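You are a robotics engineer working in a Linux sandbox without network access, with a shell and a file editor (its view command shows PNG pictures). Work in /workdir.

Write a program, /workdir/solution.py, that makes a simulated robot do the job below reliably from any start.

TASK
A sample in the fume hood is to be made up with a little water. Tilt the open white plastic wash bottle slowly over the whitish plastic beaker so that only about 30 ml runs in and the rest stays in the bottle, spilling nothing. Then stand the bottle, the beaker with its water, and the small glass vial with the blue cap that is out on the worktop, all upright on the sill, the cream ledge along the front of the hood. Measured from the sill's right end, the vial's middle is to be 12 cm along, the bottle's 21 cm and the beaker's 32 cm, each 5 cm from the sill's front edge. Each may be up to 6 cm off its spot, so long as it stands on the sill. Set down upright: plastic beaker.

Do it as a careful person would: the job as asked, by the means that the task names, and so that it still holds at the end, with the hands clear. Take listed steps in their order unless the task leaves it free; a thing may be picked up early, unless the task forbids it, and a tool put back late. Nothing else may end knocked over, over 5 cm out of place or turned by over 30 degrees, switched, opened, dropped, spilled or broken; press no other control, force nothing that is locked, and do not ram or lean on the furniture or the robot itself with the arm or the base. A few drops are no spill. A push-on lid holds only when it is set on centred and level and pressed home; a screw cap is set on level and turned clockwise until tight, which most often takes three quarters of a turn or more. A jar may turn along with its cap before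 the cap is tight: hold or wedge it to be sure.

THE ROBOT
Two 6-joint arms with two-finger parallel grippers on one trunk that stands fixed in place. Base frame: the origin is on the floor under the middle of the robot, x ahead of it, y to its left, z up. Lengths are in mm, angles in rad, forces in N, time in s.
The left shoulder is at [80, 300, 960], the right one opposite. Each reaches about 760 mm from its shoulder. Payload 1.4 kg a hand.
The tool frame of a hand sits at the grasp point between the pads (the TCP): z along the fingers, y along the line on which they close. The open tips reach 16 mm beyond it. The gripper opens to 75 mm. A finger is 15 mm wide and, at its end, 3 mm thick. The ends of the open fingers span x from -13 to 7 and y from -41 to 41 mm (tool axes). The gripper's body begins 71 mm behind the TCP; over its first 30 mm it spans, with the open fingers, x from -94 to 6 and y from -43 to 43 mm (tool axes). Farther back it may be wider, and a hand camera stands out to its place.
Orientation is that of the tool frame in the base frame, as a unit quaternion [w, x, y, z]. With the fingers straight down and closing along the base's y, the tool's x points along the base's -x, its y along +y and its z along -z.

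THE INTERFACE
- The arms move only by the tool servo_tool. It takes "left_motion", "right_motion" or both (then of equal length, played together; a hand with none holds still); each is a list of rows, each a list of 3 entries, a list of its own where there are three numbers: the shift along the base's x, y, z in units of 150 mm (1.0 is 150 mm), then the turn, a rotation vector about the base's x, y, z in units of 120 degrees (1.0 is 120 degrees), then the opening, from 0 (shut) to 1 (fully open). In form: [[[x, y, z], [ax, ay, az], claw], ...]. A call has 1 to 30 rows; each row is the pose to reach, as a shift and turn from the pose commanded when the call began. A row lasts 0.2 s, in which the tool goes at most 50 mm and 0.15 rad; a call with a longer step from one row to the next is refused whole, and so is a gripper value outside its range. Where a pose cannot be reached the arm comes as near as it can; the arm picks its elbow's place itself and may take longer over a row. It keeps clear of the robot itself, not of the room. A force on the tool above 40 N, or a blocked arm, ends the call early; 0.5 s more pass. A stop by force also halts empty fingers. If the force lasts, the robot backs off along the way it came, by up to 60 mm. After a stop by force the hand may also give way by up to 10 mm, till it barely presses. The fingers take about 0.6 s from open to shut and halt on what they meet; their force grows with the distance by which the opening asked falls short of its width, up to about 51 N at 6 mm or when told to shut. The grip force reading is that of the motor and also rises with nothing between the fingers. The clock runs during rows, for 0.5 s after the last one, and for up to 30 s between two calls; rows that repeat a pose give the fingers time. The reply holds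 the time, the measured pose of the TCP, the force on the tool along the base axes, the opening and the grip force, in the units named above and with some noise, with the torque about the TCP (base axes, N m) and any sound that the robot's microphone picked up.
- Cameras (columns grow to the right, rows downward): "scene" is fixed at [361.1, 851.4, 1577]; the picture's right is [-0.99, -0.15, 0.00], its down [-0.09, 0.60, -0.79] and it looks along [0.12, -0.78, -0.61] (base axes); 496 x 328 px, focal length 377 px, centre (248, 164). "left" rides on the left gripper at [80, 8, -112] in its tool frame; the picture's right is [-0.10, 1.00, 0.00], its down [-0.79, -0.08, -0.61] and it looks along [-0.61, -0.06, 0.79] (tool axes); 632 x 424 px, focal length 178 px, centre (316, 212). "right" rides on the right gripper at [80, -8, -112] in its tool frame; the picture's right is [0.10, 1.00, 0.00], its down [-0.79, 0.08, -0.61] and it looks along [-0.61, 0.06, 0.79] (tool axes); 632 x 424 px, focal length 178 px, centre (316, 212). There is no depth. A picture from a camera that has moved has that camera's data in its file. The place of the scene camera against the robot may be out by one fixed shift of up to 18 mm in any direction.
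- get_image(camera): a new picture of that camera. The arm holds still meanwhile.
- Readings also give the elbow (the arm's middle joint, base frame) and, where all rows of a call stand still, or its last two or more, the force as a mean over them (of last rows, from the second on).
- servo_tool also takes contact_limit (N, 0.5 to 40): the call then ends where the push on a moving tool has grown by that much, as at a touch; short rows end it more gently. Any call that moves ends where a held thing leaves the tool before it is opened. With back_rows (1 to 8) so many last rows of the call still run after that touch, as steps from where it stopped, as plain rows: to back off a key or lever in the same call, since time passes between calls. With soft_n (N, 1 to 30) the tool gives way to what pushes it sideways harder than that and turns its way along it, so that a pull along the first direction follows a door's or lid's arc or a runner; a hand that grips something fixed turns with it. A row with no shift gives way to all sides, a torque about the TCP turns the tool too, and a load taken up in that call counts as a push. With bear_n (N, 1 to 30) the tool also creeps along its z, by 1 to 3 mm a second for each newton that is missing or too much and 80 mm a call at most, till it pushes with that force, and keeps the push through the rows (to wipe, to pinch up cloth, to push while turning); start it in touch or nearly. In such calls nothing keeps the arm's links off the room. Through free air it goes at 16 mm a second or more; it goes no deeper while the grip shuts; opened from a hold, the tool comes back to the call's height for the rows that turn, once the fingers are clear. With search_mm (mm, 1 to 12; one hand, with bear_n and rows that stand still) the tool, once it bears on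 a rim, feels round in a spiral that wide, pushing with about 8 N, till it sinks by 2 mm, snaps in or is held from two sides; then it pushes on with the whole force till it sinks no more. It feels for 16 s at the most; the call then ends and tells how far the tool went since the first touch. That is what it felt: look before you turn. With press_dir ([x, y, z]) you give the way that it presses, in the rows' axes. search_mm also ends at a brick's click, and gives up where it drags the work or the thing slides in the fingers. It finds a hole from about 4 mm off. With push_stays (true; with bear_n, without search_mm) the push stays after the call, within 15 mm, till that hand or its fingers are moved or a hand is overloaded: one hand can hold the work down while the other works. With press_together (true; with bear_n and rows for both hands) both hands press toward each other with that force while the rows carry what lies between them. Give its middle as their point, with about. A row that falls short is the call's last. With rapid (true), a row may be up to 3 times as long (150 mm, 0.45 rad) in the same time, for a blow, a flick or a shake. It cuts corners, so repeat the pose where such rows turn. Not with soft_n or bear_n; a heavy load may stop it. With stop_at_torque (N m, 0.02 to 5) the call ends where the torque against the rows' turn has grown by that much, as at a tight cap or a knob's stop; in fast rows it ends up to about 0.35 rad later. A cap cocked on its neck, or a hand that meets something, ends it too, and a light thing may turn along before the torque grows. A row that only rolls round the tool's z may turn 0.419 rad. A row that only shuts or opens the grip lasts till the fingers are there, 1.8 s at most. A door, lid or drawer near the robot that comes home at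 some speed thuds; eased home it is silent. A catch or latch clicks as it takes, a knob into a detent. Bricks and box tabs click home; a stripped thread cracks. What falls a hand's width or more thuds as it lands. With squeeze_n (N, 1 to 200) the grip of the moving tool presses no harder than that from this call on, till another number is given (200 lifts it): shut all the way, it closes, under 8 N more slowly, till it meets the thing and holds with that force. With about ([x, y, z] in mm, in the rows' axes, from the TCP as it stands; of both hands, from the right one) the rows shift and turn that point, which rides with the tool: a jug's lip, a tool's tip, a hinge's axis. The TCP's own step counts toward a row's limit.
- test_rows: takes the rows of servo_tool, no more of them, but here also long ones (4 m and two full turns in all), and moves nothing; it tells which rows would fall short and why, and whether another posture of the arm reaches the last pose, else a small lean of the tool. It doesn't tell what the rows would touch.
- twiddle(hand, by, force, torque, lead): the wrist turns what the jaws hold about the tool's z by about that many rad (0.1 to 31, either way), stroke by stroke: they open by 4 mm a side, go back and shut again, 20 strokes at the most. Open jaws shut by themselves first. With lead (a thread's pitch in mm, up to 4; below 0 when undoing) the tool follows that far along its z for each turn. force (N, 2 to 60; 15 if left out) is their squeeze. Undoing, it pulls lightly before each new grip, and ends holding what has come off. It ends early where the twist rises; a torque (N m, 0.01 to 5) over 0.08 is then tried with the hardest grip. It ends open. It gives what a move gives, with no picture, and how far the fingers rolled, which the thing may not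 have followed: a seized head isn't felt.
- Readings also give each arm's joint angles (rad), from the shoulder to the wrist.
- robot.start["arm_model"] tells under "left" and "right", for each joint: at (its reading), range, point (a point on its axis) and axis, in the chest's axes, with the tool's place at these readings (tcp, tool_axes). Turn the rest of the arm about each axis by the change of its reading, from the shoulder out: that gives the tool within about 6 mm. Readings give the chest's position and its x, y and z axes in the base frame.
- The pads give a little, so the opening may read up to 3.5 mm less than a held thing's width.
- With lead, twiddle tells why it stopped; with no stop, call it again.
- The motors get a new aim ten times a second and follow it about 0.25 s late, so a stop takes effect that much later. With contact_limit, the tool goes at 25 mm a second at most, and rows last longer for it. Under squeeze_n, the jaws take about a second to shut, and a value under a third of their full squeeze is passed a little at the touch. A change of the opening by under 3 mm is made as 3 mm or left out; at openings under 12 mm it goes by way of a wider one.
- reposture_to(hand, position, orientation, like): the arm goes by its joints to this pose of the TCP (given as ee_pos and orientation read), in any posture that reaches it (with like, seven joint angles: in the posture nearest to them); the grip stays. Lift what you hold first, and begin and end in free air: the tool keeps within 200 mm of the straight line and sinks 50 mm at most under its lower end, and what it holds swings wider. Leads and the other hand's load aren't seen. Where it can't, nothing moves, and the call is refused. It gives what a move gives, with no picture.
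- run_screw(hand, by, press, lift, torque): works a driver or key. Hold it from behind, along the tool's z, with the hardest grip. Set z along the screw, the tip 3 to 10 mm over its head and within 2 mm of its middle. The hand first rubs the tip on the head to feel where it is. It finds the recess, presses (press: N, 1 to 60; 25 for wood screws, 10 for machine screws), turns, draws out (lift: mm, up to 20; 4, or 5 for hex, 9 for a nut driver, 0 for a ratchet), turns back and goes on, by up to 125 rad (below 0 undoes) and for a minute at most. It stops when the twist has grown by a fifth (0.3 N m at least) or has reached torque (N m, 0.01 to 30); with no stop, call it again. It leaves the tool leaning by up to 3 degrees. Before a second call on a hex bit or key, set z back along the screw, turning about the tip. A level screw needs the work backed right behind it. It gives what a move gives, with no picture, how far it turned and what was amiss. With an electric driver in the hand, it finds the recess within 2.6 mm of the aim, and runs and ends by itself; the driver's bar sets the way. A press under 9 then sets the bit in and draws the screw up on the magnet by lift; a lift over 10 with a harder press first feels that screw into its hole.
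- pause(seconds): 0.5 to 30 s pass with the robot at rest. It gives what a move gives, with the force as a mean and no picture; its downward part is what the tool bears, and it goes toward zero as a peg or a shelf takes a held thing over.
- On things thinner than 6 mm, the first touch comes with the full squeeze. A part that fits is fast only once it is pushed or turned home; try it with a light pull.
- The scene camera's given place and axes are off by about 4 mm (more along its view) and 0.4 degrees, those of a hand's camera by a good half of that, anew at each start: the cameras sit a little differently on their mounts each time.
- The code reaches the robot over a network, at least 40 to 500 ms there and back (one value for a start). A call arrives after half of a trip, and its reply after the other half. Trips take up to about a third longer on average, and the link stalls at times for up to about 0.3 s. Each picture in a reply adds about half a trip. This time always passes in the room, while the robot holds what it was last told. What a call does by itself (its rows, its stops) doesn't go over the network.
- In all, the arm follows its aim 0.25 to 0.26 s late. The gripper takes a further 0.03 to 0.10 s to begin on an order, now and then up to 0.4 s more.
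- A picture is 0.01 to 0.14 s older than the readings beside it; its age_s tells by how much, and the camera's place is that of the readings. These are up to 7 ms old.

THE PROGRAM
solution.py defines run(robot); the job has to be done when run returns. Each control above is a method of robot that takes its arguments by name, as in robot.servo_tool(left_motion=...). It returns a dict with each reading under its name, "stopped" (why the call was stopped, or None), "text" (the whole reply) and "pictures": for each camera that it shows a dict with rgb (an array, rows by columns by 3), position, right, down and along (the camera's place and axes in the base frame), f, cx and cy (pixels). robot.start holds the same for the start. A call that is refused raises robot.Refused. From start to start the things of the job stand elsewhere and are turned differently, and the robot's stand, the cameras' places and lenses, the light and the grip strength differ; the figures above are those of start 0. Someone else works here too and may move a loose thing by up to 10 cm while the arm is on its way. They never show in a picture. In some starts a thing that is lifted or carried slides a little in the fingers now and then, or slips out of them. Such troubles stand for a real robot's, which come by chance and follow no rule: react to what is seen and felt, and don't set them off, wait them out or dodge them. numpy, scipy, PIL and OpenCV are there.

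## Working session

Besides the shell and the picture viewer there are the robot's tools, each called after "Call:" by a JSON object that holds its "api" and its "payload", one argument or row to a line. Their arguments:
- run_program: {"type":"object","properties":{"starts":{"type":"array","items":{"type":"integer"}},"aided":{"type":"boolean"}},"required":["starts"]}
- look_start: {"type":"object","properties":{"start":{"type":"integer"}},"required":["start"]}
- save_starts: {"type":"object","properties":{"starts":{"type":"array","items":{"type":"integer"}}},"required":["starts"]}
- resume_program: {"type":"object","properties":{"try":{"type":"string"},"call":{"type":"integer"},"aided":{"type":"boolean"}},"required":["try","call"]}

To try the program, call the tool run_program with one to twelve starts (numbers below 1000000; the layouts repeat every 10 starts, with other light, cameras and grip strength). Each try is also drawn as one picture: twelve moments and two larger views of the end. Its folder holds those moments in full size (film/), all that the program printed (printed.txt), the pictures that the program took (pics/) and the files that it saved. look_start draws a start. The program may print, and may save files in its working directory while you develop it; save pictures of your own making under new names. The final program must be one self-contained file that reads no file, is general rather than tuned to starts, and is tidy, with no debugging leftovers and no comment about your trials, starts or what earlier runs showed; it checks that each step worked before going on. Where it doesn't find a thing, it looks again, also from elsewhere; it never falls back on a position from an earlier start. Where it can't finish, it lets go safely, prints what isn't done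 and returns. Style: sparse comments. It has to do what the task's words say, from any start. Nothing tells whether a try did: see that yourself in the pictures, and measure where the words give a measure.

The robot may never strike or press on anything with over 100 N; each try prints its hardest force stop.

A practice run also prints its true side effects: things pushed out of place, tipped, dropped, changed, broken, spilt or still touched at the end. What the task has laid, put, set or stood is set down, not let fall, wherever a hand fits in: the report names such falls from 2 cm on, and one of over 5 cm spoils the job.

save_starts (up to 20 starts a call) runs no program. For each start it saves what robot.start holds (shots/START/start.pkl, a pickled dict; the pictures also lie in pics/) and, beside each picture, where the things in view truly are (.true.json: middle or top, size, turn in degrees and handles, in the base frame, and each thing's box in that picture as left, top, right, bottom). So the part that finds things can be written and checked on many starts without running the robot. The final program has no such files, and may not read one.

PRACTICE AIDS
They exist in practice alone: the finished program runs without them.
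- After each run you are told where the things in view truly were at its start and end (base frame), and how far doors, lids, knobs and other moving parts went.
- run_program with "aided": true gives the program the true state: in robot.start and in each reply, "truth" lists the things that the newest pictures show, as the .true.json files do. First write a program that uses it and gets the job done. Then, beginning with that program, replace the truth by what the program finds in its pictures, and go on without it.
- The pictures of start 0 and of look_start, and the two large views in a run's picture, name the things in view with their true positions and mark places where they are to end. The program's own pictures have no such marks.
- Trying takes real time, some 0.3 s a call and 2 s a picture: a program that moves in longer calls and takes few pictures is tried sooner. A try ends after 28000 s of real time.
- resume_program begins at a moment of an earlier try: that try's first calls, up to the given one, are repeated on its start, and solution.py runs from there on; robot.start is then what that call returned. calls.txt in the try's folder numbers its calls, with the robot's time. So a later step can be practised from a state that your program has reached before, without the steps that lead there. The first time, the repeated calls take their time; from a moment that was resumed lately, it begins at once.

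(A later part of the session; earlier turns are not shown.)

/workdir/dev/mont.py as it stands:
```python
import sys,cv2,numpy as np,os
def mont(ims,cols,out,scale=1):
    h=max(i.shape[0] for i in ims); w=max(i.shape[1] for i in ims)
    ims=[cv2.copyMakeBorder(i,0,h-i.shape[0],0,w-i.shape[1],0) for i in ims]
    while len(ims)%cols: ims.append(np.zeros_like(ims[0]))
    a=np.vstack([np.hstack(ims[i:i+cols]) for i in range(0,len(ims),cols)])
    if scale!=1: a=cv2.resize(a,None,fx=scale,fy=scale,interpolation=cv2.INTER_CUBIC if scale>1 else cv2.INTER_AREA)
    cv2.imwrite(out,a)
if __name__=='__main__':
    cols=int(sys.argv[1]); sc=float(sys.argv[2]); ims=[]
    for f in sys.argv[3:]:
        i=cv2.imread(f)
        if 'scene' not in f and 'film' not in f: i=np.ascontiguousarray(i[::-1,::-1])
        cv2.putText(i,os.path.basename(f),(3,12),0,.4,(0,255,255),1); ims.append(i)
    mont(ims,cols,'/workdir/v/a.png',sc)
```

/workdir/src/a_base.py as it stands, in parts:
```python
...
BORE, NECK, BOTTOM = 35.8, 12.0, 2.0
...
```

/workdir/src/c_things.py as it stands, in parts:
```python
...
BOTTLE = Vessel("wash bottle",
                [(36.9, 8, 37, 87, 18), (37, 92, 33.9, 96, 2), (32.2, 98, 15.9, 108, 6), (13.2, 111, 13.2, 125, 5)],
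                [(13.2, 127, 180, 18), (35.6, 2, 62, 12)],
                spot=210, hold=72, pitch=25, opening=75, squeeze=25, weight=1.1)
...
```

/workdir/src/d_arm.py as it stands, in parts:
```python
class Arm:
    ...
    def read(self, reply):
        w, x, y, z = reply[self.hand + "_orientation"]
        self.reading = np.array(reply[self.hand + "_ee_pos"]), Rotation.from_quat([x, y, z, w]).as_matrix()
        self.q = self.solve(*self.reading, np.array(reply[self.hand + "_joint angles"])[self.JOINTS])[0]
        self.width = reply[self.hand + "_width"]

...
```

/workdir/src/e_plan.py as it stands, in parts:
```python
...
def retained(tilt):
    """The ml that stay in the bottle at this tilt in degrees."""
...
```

```bash
cd /workdir; cat src/c_things.py src/d_arm.py
```

```text
class Vessel:
    """A round thing. Its outline is made of sides (radius, height, radius, height, count) and
    rings (radius, height, half the arc that faces the camera, count)."""

    def __init__(self, name, sides, rings, spot, hold, pitch, opening, squeeze, weight, lean=1.0):
        self.name, self.spot, self.lean = name, np.array([50.0, spot, 0]), lean
        self.hold, self.pitch, self.opening, self.squeeze, self.weight = hold, pitch, opening, squeeze, weight
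        rows = []
        for r1, z1, r2, z2, count in sides:
            for t, side in grid((np.arange(count) + 0.5) / count, [1, -1]):
                rows.append((r1 + (r2 - r1) * t, z1 + (z2 - z1) * t, (r2 - r1) / (z2 - z1), side, 0))
        for r, z, arc, count in rings:
            rows += [(r, z, 0, 0, np.radians(arc) * ((2 * i + 1) / count - 1)) for i in range(count)]
        self.r, self.z, self.slope, self.side, self.around = np.array(rows).T
        self.radius, self.height = self.r.max(), self.z.max()

    def outline(self, view, foot, axis):
        """Points of the outline, their pixels and the outline's normals there."""
        foot = foot[..., None, :]
        height = (view.eye - foot) @ axis
        front = view.eye - foot - height[..., None] * axis
        cosine = (self.r - self.slope * (self.z - height)) / np.linalg.norm(front, axis=-1)
        around = np.where(self.side == 0, self.around, self.side * np.arccos(np.clip(cosine, -0.95, 0.95)))
        front = unit(front)
        out = np.cos(around)[..., None] * front + np.sin(around)[..., None] * np.cross(axis, front)
        points = foot + self.z[:, None] * axis + self.r[:, None] * out
        tangent = np.where(self.side[:, None] == 0, np.cross(axis, out), axis + self.slope[:, None] * out)
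        uv = view.pixels(points)
        return points, uv, unit(view.pixels(points + 0.2 * tangent) - uv)[..., ::-1] * [1, -1]

    def score(self, view, foot, axis, edge=None):
        points, uv, normal = self.outline(view, foot, axis)
        seen = view.sees(points)
        total = (view.agreement(uv, normal, edge) * seen).sum(-1)
        return total / np.maximum(seen.sum(-1), 0.65 * len(self.r))

    def fit(self, view, foot, axis, doubt, lean, reaches=(4, 2.5, 1.5)):
        """Foot, axis and score of the best outline near a guess; doubt is in mm, lean in degrees."""
        across = unit(np.cross(axis, view.eye - foot))
        tilts = np.radians([across, np.cross(axis, across)])

        def pose(x):
            leaning = unit(axis + x[3:] @ tilts)
            return foot + x[:3] + 60 * (axis - leaning), leaning

        x = np.zeros(5)
        for reach in reaches:
            points, uv, normal = self.outline(view, *pose(x))
            found, weight = view.nearest_edges(uv, normal, reach)
            weight = weight * view.sees(points) * 3 / reach

            def errors(x):
                miss = ((self.outline(view, *pose(x))[1] - found) * normal).sum(1) * weight
                return np.r_[np.sign(miss) * np.sqrt(np.log1p(miss ** 2)), x[:3] / doubt, x[3:] / lean]

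            x = least_squares(errors, x, max_nfev=12).x
        return (*pose(x), self.score(view, *pose(x)))

    def search(self, view, feet, axes, doubt, lean, tries=5):
        """The best fit that starts from any of these feet and axes."""
        edge = cv2.GaussianBlur(view.edge, (0, 0), 1.3)
        starts = [(part + 60 * (axes[0] - axis), axis) for axis in axes
                  for part in np.array_split(feet, len(feet) // 2000 + 1)]
        scores = np.concatenate([self.score(view, part, axis, edge) for part, axis in starts])
        feet = np.vstack([part for part, _ in starts])
        axes = np.vstack([np.tile(axis, (len(part), 1)) for part, axis in starts])
        fits = []
        for _ in range(tries):
            best = scores.argmax()
            fits.append(self.fit(view, feet[best], axes[best], doubt, lean))
            scores[np.linalg.norm(feet + 60 * axes - feet[best] - 60 * axes[best], axis=1) < 6] = -1
        return max(fits, key=lambda fit: fit[2])

    def search_near(self, view, foot, axis, span=12, lean=2):
        ray = unit(foot + 60 * axis - view.eye)
        across = unit(np.cross(ray, axis))
        steps = np.linspace(-span, span, 15)
        shifts = grid(steps, steps, [-span / 2, 0, span / 2]) @ [across, np.cross(ray, across), ray]
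        return self.search(view, foot + shifts, [axis], span / 2, lean, tries=3)

    def search_everywhere(self, view):
        feet = np.vstack([grid(np.arange(SILL_BACK + self.radius - 8, 340, 4), np.arange(20, 440, 3), [WORKTOP]),
                          grid(np.arange(12, SILL_BACK, 4), np.arange(20, 440, 3), [0])])
        feet = feet[view.sees(feet + 0.85 * self.height * UP)]
        if self is VIAL:
            red, green, blue = sample(view.smooth, view.pixels(feet + 74 * UP)).T
            feet = feet[(blue - red > 0.25 * (blue + red) + 5) & (green - red > 0.35 * (blue - red))]
        if not len(feet):
            return self.spot, UP, 0.0
        axes = [UP]
        if self.lean > 3:
            axes += [unit(UP + 0.1 * np.array(way)) for way in ((1, 0, 0), (-1, 0, 0), (0, 1, 0), (0, -1, 0))]
        return self.search(view, feet, axes, np.array([6, 6, 3]), self.lean, tries=8)


BOTTLE = Vessel("wash bottle",
                [(36.9, 8, 37, 87, 18), (37, 92, 33.9, 96, 2), (32.2, 98, 15.9, 108, 6), (13.2, 111, 13.2, 125, 5)],
                [(13.2, 127, 180, 18), (35.6, 2, 62, 12)],
                spot=210, hold=72, pitch=25, opening=75, squeeze=25, weight=1.1)
BEAKER = Vessel("beaker", [(29.3, 10, 30.8, 86, 14)], [(34, 92, 180, 40), (29.3, 4, 70, 10)],
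                spot=320, hold=58, pitch=34, opening=75, squeeze=15, weight=0.5, lean=6.0)
VIAL = Vessel("vial", [(13.5, 4, 13.5, 55, 8), (12.5, 64, 12.5, 82, 5)],
              [(12.5, 84, 180, 12), (12.5, 63, 75, 6), (13, 0, 70, 6)],
              spot=120, hold=60, pitch=32, opening=55, squeeze=20, weight=0.25)


class Arm:
    """One arm. Each look refines its joints' zero errors and the hood's place against it."""

    JOINTS = [0, 1, 3, 4, 5, 6]
    FRICTION = np.array([3.5, 9, 9.5, 8, 5.5, 5]) / 1e3
    GIVE = np.array([15, 15, 15, 95, 95, 95]) / 1e6
    UNKNOWN = np.diag(np.square([0.2, 0.015, 0.02, 0.035, 0.035, 0.035, 300, 300, 300]))

    def __init__(self, robot, hand):
        self.robot, self.hand = robot, hand
        model, chest = robot.start["arm_model"][hand], np.array(robot.start["chest position"])
        self.axes = unit(np.array(model["axis"])[self.JOINTS])
        self.points = np.array(model["point"])[self.JOINTS] + chest
        self.zero = np.array(model["at"])[self.JOINTS]
        self.low, self.high = np.array(model["range"])[self.JOINTS].T
        self.low[2] = 0.26
        self.zero_tcp = np.array(model["tcp"]) + chest
        self.zero_tool = Rotation.from_matrix(np.array(model["tool_axes"]).T).as_matrix()
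        self.errors, self.origin, self.doubt = np.zeros(6), np.zeros(3), self.UNKNOWN
        self.bias, self.load, self.claw = np.zeros(6), 0.0, 1.0
        self.read(robot.start)
        self.aim = self.chain(self.q)[:2]

    def chain(self, q):
        tool, shift, axes, points = np.eye(3), np.zeros(3), [], []
        for turn, axis, point in zip(rot(self.axes * (q - self.zero)[:, None]), self.axes, self.points):
            axes.append(tool @ axis)
            points.append(tool @ point + shift)
            shift, tool = shift + tool @ (point - turn @ point), tool @ turn
        return tool @ self.zero_tcp + shift, tool @ self.zero_tool, np.array(axes), np.array(points)

    def solve(self, tcp, tool, q, errors=0.0):
        for _ in range(30):
            at, facing, axes, points = self.chain(q + errors)
            gap = np.r_[tcp - at, 200 * rotvec(tool @ facing.T)]
            miss = np.linalg.norm(gap)
            if miss < 0.02:
                break
            slope = np.hstack([np.cross(axes, at - points), 200 * axes])
            step = np.linalg.solve(slope @ slope.T + (1 + miss) * np.eye(6), slope @ gap)
            q = np.clip(q + step / max(1, 2 * np.abs(step).max()), self.low, self.high)
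        return q, miss

    def joints_for(self, tcp, tool, q):
        return self.solve(tcp + self.origin, tool, q, self.errors)

    def pose(self, q=None):
        tcp, tool = self.chain((self.q if q is None else q) + self.errors)[:2]
        return tcp - self.origin, tool

    def read(self, reply):
        w, x, y, z = reply[self.hand + "_orientation"]
        self.reading = np.array(reply[self.hand + "_ee_pos"]), Rotation.from_quat([x, y, z, w]).as_matrix()
        self.q = self.solve(*self.reading, np.array(reply[self.hand + "_joint angles"])[self.JOINTS])[0]
        self.width = reply[self.hand + "_width"]

    def picture(self):
        view = View(self.robot.get_image(camera=self.hand)["pictures"][self.hand], *self.reading, self.width)
        view.set_tool(*self.pose())
        return view

    def correct(self, view, turns, shifts, gaps, spreads):
        """Kalman step: the camera has to turn about turns, and shift along shifts, by gaps."""
        axes, points = self.chain(self.q + self.errors)[2:]
        slope = np.hstack([np.array(turns) @ axes.T + shifts @ np.cross(axes, view.eye + self.origin - points).T,
                           -np.array(shifts)])
        gain = self.doubt @ slope.T @ np.linalg.inv(slope @ self.doubt @ slope.T + np.diag(np.square(spreads)))
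        change = gain @ gaps
        self.errors, self.origin = self.errors + change[:6], self.origin + change[6:]
        self.doubt = self.doubt - gain @ slope @ self.doubt
        view.set_tool(*self.pose())

    def align(self, view, turn_doubt=0.03, shift_doubt=8):
        """Square the view with the room and set it against the sill; gives the number of sill edges seen."""
        self.doubt = self.doubt + np.diag(np.square([0.001, 0.002, 0.002, 0.005, 0.004, 0.004, 0.5, 0.5, 0.5]))
        rays, length = view.segments()
        if len(length) < 10:
            return 0
        axes, support = room_axes(rays, length, np.eye(3), turn_doubt)
        spreads = 0.002 + 1.5 / (support.sum() - support + 1)
        self.correct(view, np.eye(3), np.zeros((3, 3)), -rotvec(axes), spreads)
        eye, dips = eye_over_sill(rays @ axes, length, view.eye[[0, 2]], shift_doubt)
        if len(dips):
            across = np.c_[np.sin(dips), 0 * dips, np.cos(dips)]
            self.correct(view, 0 * across, across, across[:, [0, 2]] @ (eye - view.eye[[0, 2]]), [1.0] * len(dips))
        return len(dips)

    def look(self):
        view = self.picture()
        self.align(view)
        return view

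    def sag(self, q, load):
        tcp, _, axes, points = self.chain(q)
        return load * self.GIVE * np.cross(axes, tcp - points)[:, 2]

    def send(self, aims, **options):
        for first in range(0, len(aims), 30):
            tcp, tool = self.aim
            part = aims[first:first + 30]
            rows = [[((p - tcp) / 150).tolist(), (rotvec(r @ tool.T) / np.radians(120)).tolist(), self.claw]
                    for p, r in part]
            reply = self.robot.servo_tool(**{self.hand + "_motion": rows}, **options)
            self.read(reply)
            self.aim = part[-1]
            if reply["stopped"]:
                self.aim = self.chain(self.q + self.bias + self.sag(self.q, self.load))[:2]
                raise Failed(f"the {self.hand} arm stopped: {reply['stopped']}")

    def follow(self, poses, load=None, learn=True):
        """Go through the poses, one a row, aiming off for the joints' friction and for the load."""
        loads = np.linspace(self.load, self.load if load is None else load, len(poses) + 1)
        q = mark = self.q
        lead = self.solve(*self.aim, q)[0] - q - self.sag(q, self.load)
        way, aims = np.zeros(6), []
        for (tcp, tool), load in zip(poses + poses[-1:] * 2, np.r_[loads[1:], loads[-1], loads[-1]]):
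            q, miss = self.joints_for(tcp, tool, q)
            if miss > 3:
                raise Failed(f"a pose is out of the {self.hand} arm's reach")
            moved = np.abs(q - mark) > 0.002
            way, mark = np.where(moved, np.sign(q - mark), way), np.where(moved, q, mark)
            lead = lead + np.abs(way) * np.clip(self.bias + way * self.FRICTION - lead, -0.01, 0.01)
            aims.append(self.chain(np.clip(q + lead + self.sag(q, load), self.low - 0.05, self.high))[:2])
        self.load = loads[-1]
        self.send(aims)
        if learn:
            self.bias = self.bias + np.abs(way) * np.clip(0.6 * (q - self.q), -0.008, 0.008)

    def move(self, tcp, tool, speed=25, turn=0.08, **options):
        """A smooth straight move; speed is in mm a row, turn in rad a row."""
        at, facing = self.pose()
        shift, twist = tcp - at, rotvec(tool @ facing.T)
        count = int(np.ceil(1.4 * max(1.5, np.linalg.norm(shift) / speed, np.linalg.norm(twist) / turn)))
        self.follow([(at + k * shift, rot(k * twist) @ facing) for k in ease(np.arange(1, count + 1) / count)],
                    **options)

    def grip(self, opening, **options):
        self.claw = opening / 75
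        self.send([self.aim] * 3, **options)

    def wait(self, seconds):
        self.read(self.robot.pause(seconds=seconds))
```

```bash
cd /workdir; cat src/e_plan.py src/f_job.py; cat dev/hook.py dev/loc.py dev/build.sh
```

```text
def clearance(arm, tcp, tool, width, others):
    """How near the hand comes to the sill, the worktop, the right wall and other vessels."""
    points = []
    for part in gripper_parts(width):
        i, j = np.triu_indices(len(part))
        points += [part[i] + t * (part[j] - part[i]) for t in (0.0, 0.25, 0.5, 0.75)]
    points.append(grid([70, 90], [-10, 10], [-122, -102]) + [0, -8 if arm.hand == "right" else 8, 0])
    points = tcp + np.vstack(points) @ tool.T
    x, y, z = points.T
    gaps = [np.hypot(np.maximum(np.abs(x - 41) - 50, 0), np.maximum(z, 0)), z - WORKTOP,
            np.hypot(np.maximum(-10 - x, 0), np.maximum(y - 8, 0))]
    for vessel, (foot, axis) in others.items():
        height = (points - foot) @ axis
        radial = np.linalg.norm(points - foot - height[:, None] * axis, axis=1)
        gaps.append(np.hypot(np.maximum(radial - vessel.radius, 0), np.maximum(height - vessel.height, 0)))
    return np.min(gaps)


def reachable(arm, poses):
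    q = arm.q
    for tcp, tool in poses:
        q, miss = arm.joints_for(tcp, tool, arm.joints_for(tcp, tool, q)[0])
        if miss > 0.5 or np.min([q - arm.low, arm.high - q]) < 0.05:
            return False
    return True


def best_pose(arm, options, width, others):
    """Of (cost, tcp, tool) options, the reachable pose whose way in and out is clearest for its cost."""
    rated = []
    for cost, tcp, tool in options:
        gap = min(clearance(arm, tcp - back * tool[:, 2], tool, width, others) for back in (0, 30, 60, 100))
        if gap > 3:
            rated.append((cost - min(gap, 15), tcp, tool))
    for _, tcp, tool in sorted(rated, key=lambda option: option[0]):
        if reachable(arm, [(tcp - 100 * tool[:, 2], tool), (tcp, tool), (tcp + 50 * UP, tool)]):
            return tcp, tool
    raise Failed(f"the {arm.hand} hand has no clear way in")


def retained(tilt):
    """The ml that stay in the bottle at this tilt in degrees."""
    z = np.arange(BOTTOM + 0.25, BOTTLE.height, 0.5)
    radius = np.interp(z, [91, 96, 109], [BORE, 32.7, NECK])
    t = np.radians(tilt)
    line = np.clip((NECK - (BOTTLE.height - z) / np.tan(t)) / radius, -1, 1)
    return 0.5 * np.sum(radius ** 2 * (np.arccos(line) - line * np.sqrt(1 - line ** 2))) / 1e3


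def tilt_for(volume):
    tilts = np.arange(125.0, 30, -0.5)
    return np.interp(volume, [retained(tilt) for tilt in tilts], tilts)


def water_line(view, foot, axis, levels):
    """Pixels and normals of the near and far arc of the water's edge for each level."""
    front = unit(np.cross(np.cross(axis, view.eye - foot), axis))

    def arc(around):
        out = BORE * (np.cos(around)[:, None] * front + np.sin(around)[:, None] * np.cross(axis, front))
        return view.pixels(foot + out + (levels[:, None] - out[:, 2] / axis[2])[..., None] * axis)

    around = np.radians(np.r_[np.linspace(-60, 60, 25), np.linspace(115, 245, 35)])
    return arc(around), unit(arc(around + 0.01) - arc(around))[..., ::-1] * [1, -1]


def water_level(sights):
    """The water's height in the bottle from several (view, foot, axis), or None."""
    levels = np.arange(BOTTOM + 3, 75, 0.2)
    scores = np.mean([view.agreement(*water_line(view, foot, axis, levels)).mean(1) for view, foot, axis in sights], 0)
    if scores.max() < 0.35:
        return None
    found = []
    for view, foot, axis in sights:
        level = levels[scores.argmax()]
        for reach in (1.5, 1):
            (uv, higher), (normal, _) = water_line(view, foot, axis, level + np.arange(2.0))
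            edges, weight = view.nearest_edges(uv, normal, reach)
            rises = ((edges - uv) * normal).sum(1) / ((higher - uv) * normal).sum(1)
            level += np.median(rises[weight >= np.median(weight)])
        found.append(level)
    return np.median(found)


class Pour:
    """Hand poses that tilt the held bottle's lip over a rim, toward a bearing.

    The hand also rises by twist degrees round the bottle, which takes the lower finger
    out of the stream and away from the rim.
    """

    def __init__(self, grasp, rim, bearing, twist, start):
        foot, self.axis = grasp
        self.lip = foot + BOTTLE.height * self.axis
        self.way = np.array([np.cos(np.radians(bearing)), np.sin(np.radians(bearing)), 0])
        self.aim, self.twist, self.start = rim - 6 * self.way + 50 * UP, twist, start

    def pose(self, tilt):
        part = min(tilt / self.start, 1)
        t, twist = np.radians([tilt, self.twist * ease(part)])
        side = unit(np.cross(self.axis, np.cross([0, 1, 0], self.axis)))
        under = np.cos(twist) * side + np.sin(twist) * np.cross(side, self.axis)
        axis, down = np.cos(t) * UP + np.sin(t) * self.way, np.cos(t) * self.way - np.sin(t) * UP
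        tool = np.array([axis, down, np.cross(axis, down)]).T @ [self.axis, under, np.cross(self.axis, under)]
        lip = self.aim - 110 * (1 - part) * self.way
        lip[2] = 6 * np.logaddexp(lip[2] / 6, (88 + BOTTLE.height * np.cos(t) + BOTTLE.radius * np.sin(t)) / 6)
        return lip - tool @ self.lip, tool

    def path(self, first, last, step):
        count = int(np.ceil(1.4 * abs(last - first) / step)) + 1
        return [self.pose(first + k * (last - first)) for k in ease(np.arange(1, count + 1) / count)]


def plan_pour(arm, grasp, beaker, start, end):
    rim = beaker[0] + BEAKER.height * beaker[1]
    for twist in (40, 35, 30, 27, 24, 21, 18, 14, 10):
        for bearing in (120, 115, 125, 110, 130, 105, 135, 140):
            pour = Pour(grasp, rim, bearing, twist, start)
            while min(clearance(arm, *pour.pose(t), arm.width, {BEAKER: beaker}) for t in (start, end)) < 15:
                pour.aim = pour.aim + 3 * UP
            if reachable(arm, [pour.pose(t) for t in np.linspace(0, end + 3, 9)]):
                return pour
    raise Failed("the beaker stands where the bottle can't be tilted over it")


class Job:
    LOOKOUTS = {"right": [(-5, 130, 172, 12, 52), (20, 200, 175, 5, 45), (10, 110, 165, 30, 42)],
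                "left": [(-60, 490, 150, -32, 50), (-25, 420, 162, -25, 52), (0, 370, 170, -40, 45)]}
    YAWS = {"right": 14, "left": -28}

    def __init__(self, robot):
        self.left, self.right = Arm(robot, "left"), Arm(robot, "right")
        self.standing, self.held = {}, {}
        self.poured = 0.0

    def find_hood(self):
        left, right = self.left, self.right
        left.move(np.array([min(left.pose()[0][0], 270), 310, 1030]), heading(-10, 55), speed=30)
        right.move(np.array([min(right.pose()[0][0], 250), right.pose()[0][1], 1030]), heading(0, 50), speed=30)
        for y, yaw in ((-200, 15), (-300, 5), (-90, 0)):
            right.errors, right.origin, right.doubt = np.zeros(6), np.zeros(3), Arm.UNKNOWN
            right.move(np.array([260, y, 1070]), heading(yaw, 50), speed=30)
            right.origin = np.array([470.0, y, 900])
            view = right.picture()
            rays, length = view.segments()
            guesses = [room_axes(rays, length, rot(np.radians(turn) * UP), 0.08) for turn in range(-24, 25, 8)]
            right.errors[0] = -rotvec(max(guesses, key=lambda guess: guess[1].sum())[0]) @ right.axes[0]
            view.set_tool(*right.pose())
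            end = sill_end(view) if right.align(view, 0.08, 100) >= 3 else None
            if end is not None:
                right.correct(view, np.zeros((1, 3)), np.array([[0.0, 1, 0]]), [-end], [4])
                break
        else:
            raise Failed("the sill wasn't found")
        turn = rot(right.errors[0] * right.axes[0])
        apart = left.points[0] - right.points[0]
        left.errors[0] = right.errors[0] * (left.axes[0] @ right.axes[0])
        left.origin = right.origin + apart - turn @ apart
        left.doubt = np.diag(np.square([0.025, 0.015, 0.02, 0.035, 0.035, 0.035, 20, 8, 8]))
        left.align(left.picture(), 0.08, 25)

    def park(self, arm, which=0):
        *place, yaw, pitch = self.LOOKOUTS[arm.hand][which]
        tcp, tool = arm.pose()
        if tcp[0] > 0 and tcp[2] < 130:
            arm.move(np.array([tcp[0] - 20, tcp[1], 140]), tool, speed=18)
        arm.move(np.array(place, float), heading(yaw, pitch), speed=22)

    def find(self, arm, vessel):
        for which in range(3):
            self.park(arm, which)
            foot, axis, score = vessel.search_everywhere(arm.look())
            if score > FOUND:
                self.standing[vessel] = foot, axis
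                return foot, axis
        raise Failed(f"the {vessel.name} wasn't found")

    def others(self, vessel):
        return {other: place for other, place in self.standing.items() if other is not vessel}

    def in_hand(self, arm, view):
        """Refit the held vessel; gives its foot and axis in the hood frame."""
        vessel, (foot, axis) = self.held[arm]
        guess = view.tcp + view.tool @ foot, view.tool @ axis
        foot, axis, score = vessel.fit(view, *guess, 2, 1.5, (2, 1.5))
        if score < 0.62:
            foot, axis, score = max((foot, axis, score), vessel.search_near(view, *guess, 16, 6), key=lambda f: f[2])
        if score < 0.4:
            raise Failed(f"the {vessel.name} isn't seen in the hand")
        self.held[arm] = vessel, ((foot - view.tcp) @ view.tool, axis @ view.tool)
        return foot, axis

    def pick(self, arm, vessel):
        arm.grip(vessel.opening)
        foot, axis = self.find(arm, vessel)
        yaw = self.YAWS[arm.hand]
        options = [(0.15 * abs(turn) + 0.6 * abs(tip), foot + (vessel.hold + rise) * axis,
                    swing(UP, axis) @ heading(yaw + turn, vessel.pitch + tip))
                   for turn, tip, rise in grid(np.arange(-24, 33, 4), [-6, -3, 0, 4, 8], [0])]
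        tool = best_pose(arm, options, vessel.opening, self.others(vessel))[1]
        upright = swing(axis, UP) @ tool
        for back, speed in ((100, 20), (65, 10), (45, 6), (45, 3), (45, 3), (2, 4)):
            tool = swing(UP, axis) @ upright
            tcp = foot + vessel.hold * axis - back * tool[:, 2]
            gap = (tcp - arm.pose()[0]) @ tool
            if speed == 3 and abs(gap[1]) < 1.5:
                continue
            arm.move(tcp, tool, speed, learn=back > 2)
            foot, axis, score = vessel.search_near(arm.look(), foot, axis, 14 if back > 60 else 8, vessel.lean)
            if score < FOUND - 0.05:
                raise Failed(f"the {vessel.name} isn't where it was")
        arm.grip(0, squeeze_n=vessel.squeeze)
        tcp, tool = arm.pose()
        if abs(arm.width - 2 * vessel.radius + 4) > 9:
            raise Failed(f"the fingers missed the {vessel.name}")
        self.held[arm] = vessel, ((foot - tcp) @ tool, axis @ tool)
        del self.standing[vessel]
        arm.move(tcp + 3 * UP, tool, 1, load=vessel.weight, learn=False)
        arm.move(tcp + (25 - foot[2]) * UP, tool, 8)
        if self.in_hand(arm, arm.look())[0][2] < 5:
            raise Failed(f"the {vessel.name} didn't come up")

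    def volume(self):
        arm, sights = self.right, []
        foot, axis = self.held[arm][1]
        tool = heading(20, 25)
        tool = swing(tool @ axis, UP) @ tool
        for place in ((105, 170, 80), (105, 155, 95), (105, 140, 110)):
            arm.move(place - tool @ foot, tool, 10, 0.05)
            arm.wait(1.5)
            view = arm.look()
            sights.append((view, *self.in_hand(arm, view)))
        level = water_level(sights)
        if level is None:
            raise Failed("the water in the bottle can't be seen")
        return np.pi * BORE ** 2 * (level - BOTTOM) / 1e3

    def pour(self):
        arm = self.right
        self.park(self.left)
        full = volume = self.volume()
        lag = 0.8
        for _ in range(5):
            if self.poured > DOSE - 3:
                return
            beaker = BEAKER.search_everywhere(self.left.look())
            view = arm.look()
            *beaker, score = BEAKER.search_near(view, *beaker[:2], 20, 5)
            self.standing[BEAKER] = beaker
            goal = full - DOSE + (4 if volume == full else 0)
            start, end = tilt_for(volume) - 9, tilt_for(goal) + lag
            pour = plan_pour(arm, self.held[arm][1], beaker, start, end)
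            arm.move(*pour.pose(0), 12, 0.05)
            arm.follow(pour.path(0, start, 2.5))
            self.in_hand(arm, arm.look())
            arm.follow(pour.path(start, end - 2, 0.3))
            arm.look()
            arm.follow(pour.path(end - 2, end, 0.2))
            reached = angle(arm.pose()[1] @ pour.axis, UP)
            self.left.look()
            arm.wait(4)
            self.left.look()
            arm.look()
            arm.follow(pour.path(end, start, 1))
            arm.follow(pour.path(start, 0, 2.5))
            volume = self.volume()
            self.poured = full - volume
            lag = reached - tilt_for(volume)
            print(f"pour full {full:.1f} now {volume:.1f} end {end:.1f} reached {reached:.1f} lag {lag:.1f}")

    def place(self, arm, spot):
        vessel, (foot, axis) = self.held[arm]
        yaw = self.YAWS[arm.hand]
        level = swing(heading(0, vessel.pitch) @ axis, UP) @ heading(0, vessel.pitch)
        tools = [(0.15 * abs(turn), rot(np.radians(yaw + turn) * UP) @ level) for turn in range(-28, 33, 4)]
        tool = best_pose(arm, [(cost, spot - tool @ foot, tool) for cost, tool in tools],
                         vessel.opening, self.others(vessel))[1]
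        for height, speed in ((25, 12), (8, 4)):
            arm.move(spot + height * UP - tool @ foot, tool, speed, 0.05)
            self.in_hand(arm, arm.look())
            foot, axis = self.held[arm][1]
            tool = swing(tool @ axis, UP) @ tool
        tcp = spot - UP - tool @ foot
        arm.move(tcp, tool, 1.5, learn=False)
        arm.follow([(tcp, tool)] * 5, load=0, learn=False)
        self.in_hand(arm, arm.look())
        arm.grip(vessel.opening)
        del self.held[arm]
        tcp, tool = arm.pose()
        arm.move(tcp - 40 * tool[:, 2], tool, 4, learn=False)
        arm.move(tcp - 100 * tool[:, 2], tool, 12)
        foot, axis, score = vessel.search_near(arm.look(), spot, UP, 14, 4)
        self.standing[vessel] = foot, axis
        print("placed", vessel.name, foot, axis, score)
        self.park(arm)


FOUND = 0.5


def run(robot):
    job = Job(robot)
    job.find_hood()
    job.pick(job.right, BOTTLE)
    job.pour()
    job.place(job.right, BOTTLE.spot)
    job.pick(job.left, BEAKER)
    job.place(job.left, BEAKER.spot)
    job.pick(job.right, VIAL)
    job.place(job.right, VIAL.spot)


# ---- dev logging (not part of the final program)
import pickle, sys, traceback, time
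np.set_printoptions(precision=1, suppress=True, linewidth=200)
LOG, OUT, STATE = [], open("trace.txt", "w"), {"truth": {}, "clock": 0, "calls": 0}
def say(*a):
    print("[%d %.0fs]" % (STATE["calls"], STATE["clock"]), *a, file=OUT); OUT.flush()
def caller(n=2):
    return ">".join(f.name for f in traceback.extract_stack()[:-n] if f.name in dir(Job))
class Spy:
    def __init__(self, robot): self.r, self.start, self.Refused = robot, robot.start, robot.Refused
    def __getattr__(self, name):
        def call(**kw):
            r = getattr(self.r, name)(**kw); STATE["calls"] += 1; STATE["clock"] = r.get("clock", STATE["clock"]); STATE["last"] = r
            if name == "get_image": STATE["truth"] = {t["name"]: t for t in r.get("truth", [])}
            for l in r["text"].split("\n"):
                if name != "get_image" and not l.startswith(("left_", "right_", "chest", "clock", "left joints", "right joints")) and l.replace("click", "").strip(", ") not in ("heard:", ""): say("  >>", l)
            return r
        return call
def wrap(cls, name, after):
    f = getattr(cls, name)
    def g(self, *a, **k):
        r = f(self, *a, **k); after(self, r, *a, **k); return r
    setattr(cls, name, g)
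NAMES = {"wash bottle": "wash bottle", "beaker": "plastic beaker", "vial": "sample vial"}
def on_picture(arm, v):
    v.index = len(LOG)
    LOG.append(dict(tag=caller(), cam=arm.hand, pic=STATE["last"]["pictures"][arm.hand], p=arm.reading[0], R=arm.reading[1], q=arm.q, w=arm.width, t=STATE["clock"], truth=STATE["truth"], pose=arm.pose(), fits=[], call=STATE["calls"]))
def on_align(arm, n, v, *a):
    e = LOG[v.index]; p0, R0 = e["pose"]; e["pose"] = arm.pose(); e["errors"], e["origin"], e["doubt"] = arm.errors, arm.origin, arm.doubt
    say("look", v.index, arm.hand, e["tag"], "n", n, "tcp", v.tcp, "jump", v.tcp - p0, np.degrees(rotvec(v.tool @ R0.T)))
def report(vessel, v, foot, axis, score, how):
    t = LOG[v.index]["truth"].get(NAMES[vessel.name]); LOG[v.index]["fits"].append((vessel.name, foot, axis, score))
    at = axis @ v.tool
    say("   ", how, vessel.name, foot, "tilt %.1f" % angle(axis, UP), "score %.2f" % score, "tool", (foot + vessel.hold * axis - v.tcp) @ v.tool, "pitch %.1f roll %.1f" % (np.degrees(np.arctan2(-at[2], -at[0])), np.degrees(at[1])),
        *(["| mid", (foot + {"wash bottle": 63.5, "beaker": 46, "vial": 40}[vessel.name] * axis).round(), "true", np.array(t["centre"]) - STATE["o"], t["tilt"]] if t else []))
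wrap(Arm, "picture", on_picture); wrap(Arm, "align", on_align)
wrap(Vessel, "search_near", lambda s, r, v, *a, **k: report(s, v, *r, "near"))
wrap(Vessel, "search_everywhere", lambda s, r, v, *a, **k: report(s, v, *r, "all"))
wrap(Job, "in_hand", lambda s, r, arm, v: report(s.held[arm][0], v, *r, s.held[arm][0].score(v, *r), "hand"))
def on_follow(arm, r, poses, **k):
    p, R = arm.pose(); say("move", arm.hand, caller(), len(poses), "to", poses[-1][0], "miss", p - poses[-1][0], np.degrees(rotvec(R @ poses[-1][1].T)), "bias", (arm.bias * 1e3).round().astype(int), "w", arm.width)
wrap(Arm, "follow", on_follow)
wrap(Arm, "grip", lambda arm, r, *a, **k: say("grip", arm.hand, arm.width, STATE["last"][arm.hand + "_finger_force"]))
_level, _plan, _run = water_level, plan_pour, run
def water_level(sights):
    r = _level(sights); say("level", r, [_level([s]) for s in sights]); return r
def plan_pour(*a):
    t = time.time(); r = _plan(*a); say("plan", np.degrees(np.arctan2(r.way[1], r.way[0])), r.twist, r.aim, a[3:], "%.1fs" % (time.time() - t)); return r
def run(robot):
    T = {t["name"]: t for t in robot.start.get("truth", [])}
    STATE["o"] = np.array(T["hood sill"]["top"]) - [59, 410, 0] if T else 0
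    try: _run(Spy(robot))
    except Exception: say(traceback.format_exc()); print(traceback.format_exc()[-600:])
    finally: pickle.dump(LOG, open("log.pkl", "wb"))
import sys,pickle,glob; sys.path.insert(0,'/workdir/dev')
exec(''.join(open(f).read() for f in sorted(glob.glob('/workdir/src/[a-e]_*.py'))))
from mont import mont
np.set_printoptions(precision=1,suppress=True,linewidth=170)
OFF={0:(0,0),1:(0,0),2:(-100,50),3:(-100,0),4:(-50,0),5:(-100,50),6:(-100,0),7:(-50,0),8:(-100,0),9:(-50,0)}
def origin(s): return np.array([505+OFF[s%10][0],-260+OFF[s%10][1],918.])
def truth(s): return dict(bottle=np.array([147,125,-22.]) if s%10==1 else np.array([143,106,-22.]),beaker=np.array([135.3,291.5,-20]),vial=np.array([215,120,-22.]))
def draw(v,uvs,box=None,s=4,flip=True,cols=((0,255,0),(0,0,255),(255,0,255),(0,255,255)),text=''):
    al=np.vstack(uvs)
    if box is None: box=np.r_[np.maximum(al.min(0)-8,0),np.minimum(al.max(0)+8,v.rgb.shape[1::-1])]
    x0,y0,x1,y1=box
    M=np.array([[s,0,-s*x0],[0,s,-s*y0]],float)
    im=cv2.warpAffine(np.ascontiguousarray(v.rgb[...,::-1]),M,(int((x1-x0)*s),int((y1-y0)*s)),flags=cv2.INTER_CUBIC)
    for j,u in enumerate(uvs):
        for p in u: cv2.circle(im,(int(round((p[0]-x0)*s)),int(round((p[1]-y0)*s))),1,cols[j%len(cols)],-1)
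    im=np.ascontiguousarray(im[::-1,::-1]) if flip else im
    cv2.putText(im,text,(3,12),0,.42,(0,255,255),1); return im
class Fake:
    def __init__(s,st): s.start=pickle.load(open(f'/workdir/shots/{st%20}/start.pkl','rb'))
    def get_image(s,camera): return {'pictures':{camera:s.pic}}
def replay(arm,e):
    arm.robot.pic=e['pic']
    if 'state' in e: arm.read(e['state'])
    else: arm.reading=(e['p'],e['R']); arm.q=e['q']; arm.width=e['w']
    return arm.picture()
cd /workdir; cat src/*.py $@ > solution.py; python3 -c "import ast;ast.parse(open('solution.py').read())"; wc -l solution.py
```

```bash
cd /workdir; python3 - <<'E'
import re
s=open('src/e_plan.py').read()
s=s.replace("""    line = np.clip((NECK - (BOTTLE.height - z) / np.tan(t)) / radius, -1, 1)
""","""    weir = 109 if tilt > 90 else BOTTLE.height
    line = np.clip((NECK - (weir - z) / np.tan(t)) / radius, -1, 1)
""")
open('src/e_plan.py','w').write(s)
E
python3 - <<'E'
exec(open('/workdir/dev/loc.py').read())
print([(t,round(retained(t))) for t in (60,70,80,85,88,90.01,92,95,98,99,101,104,107,110)])
E
sh dev/build.sh dev/hook.py
```

```text
[(60, 357), (70, 300), (80, 207), (85, 159), (88, 132), (90.01, 114), (92, 101), (95, 82), (98, 64), (99, 58), (101, 48), (104, 36), (107, 27), (110, 22)]
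816 solution.py
```

Call:
{"api": "run_program", "payload": {
  "starts": [3],
  "aided": true
}}

```text
start 3: the program ran to its end; ended at 275 s after 122 calls; force stops 0; side effects: none; picture: runs/007_start3/film.png
truly, at the start (base frame, mm): wash bottle middle [548.0, -154.0, 960.0], turned -90.0 degrees; plastic beaker middle [537.0, 36.0, 946.0], turned -90.0 degrees; hood sill top [464.0, 150.0, 918.0], turned -90.0 degrees; sample vial middle [620.0, -140.0, 936.0], turned -90.0 degrees; pink sill note middle [448.0, 371.0, 917.0], turned -90.0 degrees; steel cannula middle [456.0, 425.0, 923.0], turned -83.0 degrees; mantle plug middle [389.0, -343.0, 944.0], turned -90.0 degrees; mantle socket switch middle [391.0, -310.0, 959.0], turned to -0.5 degrees (shut -8.0, open 8.0); nitrogen knob middle [365.0, -328.0, 1177.0], turned to 0.0 degrees (shut 0.0, open 180.0); stirrer knob middle [531.0, 448.0, 919.0], turned to 120.0 degrees (shut 0.0, open 240.0); water feed hose middle [585.0, 186.0, 997.0]; large joint clip middle [637.0, 397.0, 1069.0], turned -90.0 degrees; rubber septum middle [646.0, 362.0, 1066.0], turned -90.0 degrees; blue retort stand middle [628.0, 215.0, 1166.0], turned -90.0 degrees; foil collar middle [645.0, 397.0, 1045.0], turned -90.0 degrees; three-neck flask middle [645.0, 397.0, 1011.0], turned -90.0 degrees
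truly, at the end (base frame, mm): wash bottle middle [446.0, -54.0, 981.0], turned -87.0 degrees; plastic beaker middle [459.0, 57.0, 969.0], turned -93.0 degrees; hood sill top [464.0, 150.0, 918.0], turned -90.0 degrees; sample vial middle [455.0, -142.0, 958.0], turned -81.0 degrees; blue cap middle [455.0, -142.0, 991.0], turned -81.0 degrees; nitrogen knob middle [365.0, -328.0, 1177.0], turned to 0.0 degrees (shut 0.0, open 180.0); mantle socket switch middle [391.0, -310.0, 959.0], turned to 0.5 degrees (shut -8.0, open 8.0); pink sill note middle [448.0, 371.0, 917.0], turned -90.0 degrees; steel cannula middle [456.0, 425.0, 923.0], turned -83.0 degrees; mantle plug middle [389.0, -343.0, 944.0], turned -90.0 degrees; water feed hose middle [587.0, 186.0, 997.0]; mantle cord middle [467.0, -18.0, 850.0]; desiccator tube middle [502.0, -213.0, 848.0]; red marker middle [597.0, -45.0, 903.0], turned -92.0 degrees; spout cap middle [681.0, -154.0, 910.0], turned 31.0 degrees; white stirring rod middle [648.0, -59.0, 900.0], turned -93.0 degrees
truly, parts that move: mantle socket switch turns from -8 (shut) to 8 (open) degrees: -0.5 at the start, -12.1 to 12.7 on the way, 0.5 at the end; nitrogen knob turns from 0 (shut) to 180 (open) degrees: 0 at the start, 0 to 0 on the way, 0 at the end; stirrer knob turns from 0 (shut) to 240 (open) degrees: 120 at the start, 120 to 120 on the way, 120 at the end; mantle minus key slides from 0 (shut) to 2 (open) mm: -0 at the start, -0 to -0 on the way, -0 at the end; mantle plus key slides from 0 (shut) to 2 (open) mm: -0 at the start, -0 to -0 on the way, -0 at the end; side clamp screw turns from 0 (shut) to 180 (open) degrees: 0 at the start, 0 to 0 on the way, 0 at the end; desiccator stopcock turns from 0 (shut) to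 90 (open) degrees: 0 at the start, 0 to 0 on the way, 0 at the end; side clamp slides from -143 (shut) to 352 (open) mm: -0 at the start, -0 to -0 on the way, -0 at the end
pour full 91.6 now 44.5 end 98.5 reached 98.6 lag -3.2
placed wash bottle [ 44.8 209.3  -0.3] [-0. -0.  1.] 0.8747055363350486
placed beaker [ 55.6 316.1  14.2] [ 0. -0.  1.] 0.5777851451429249
placed vial [ 55.3 121.5  -1.4] [-0. -0.  1.] 0.6332435626059723
```

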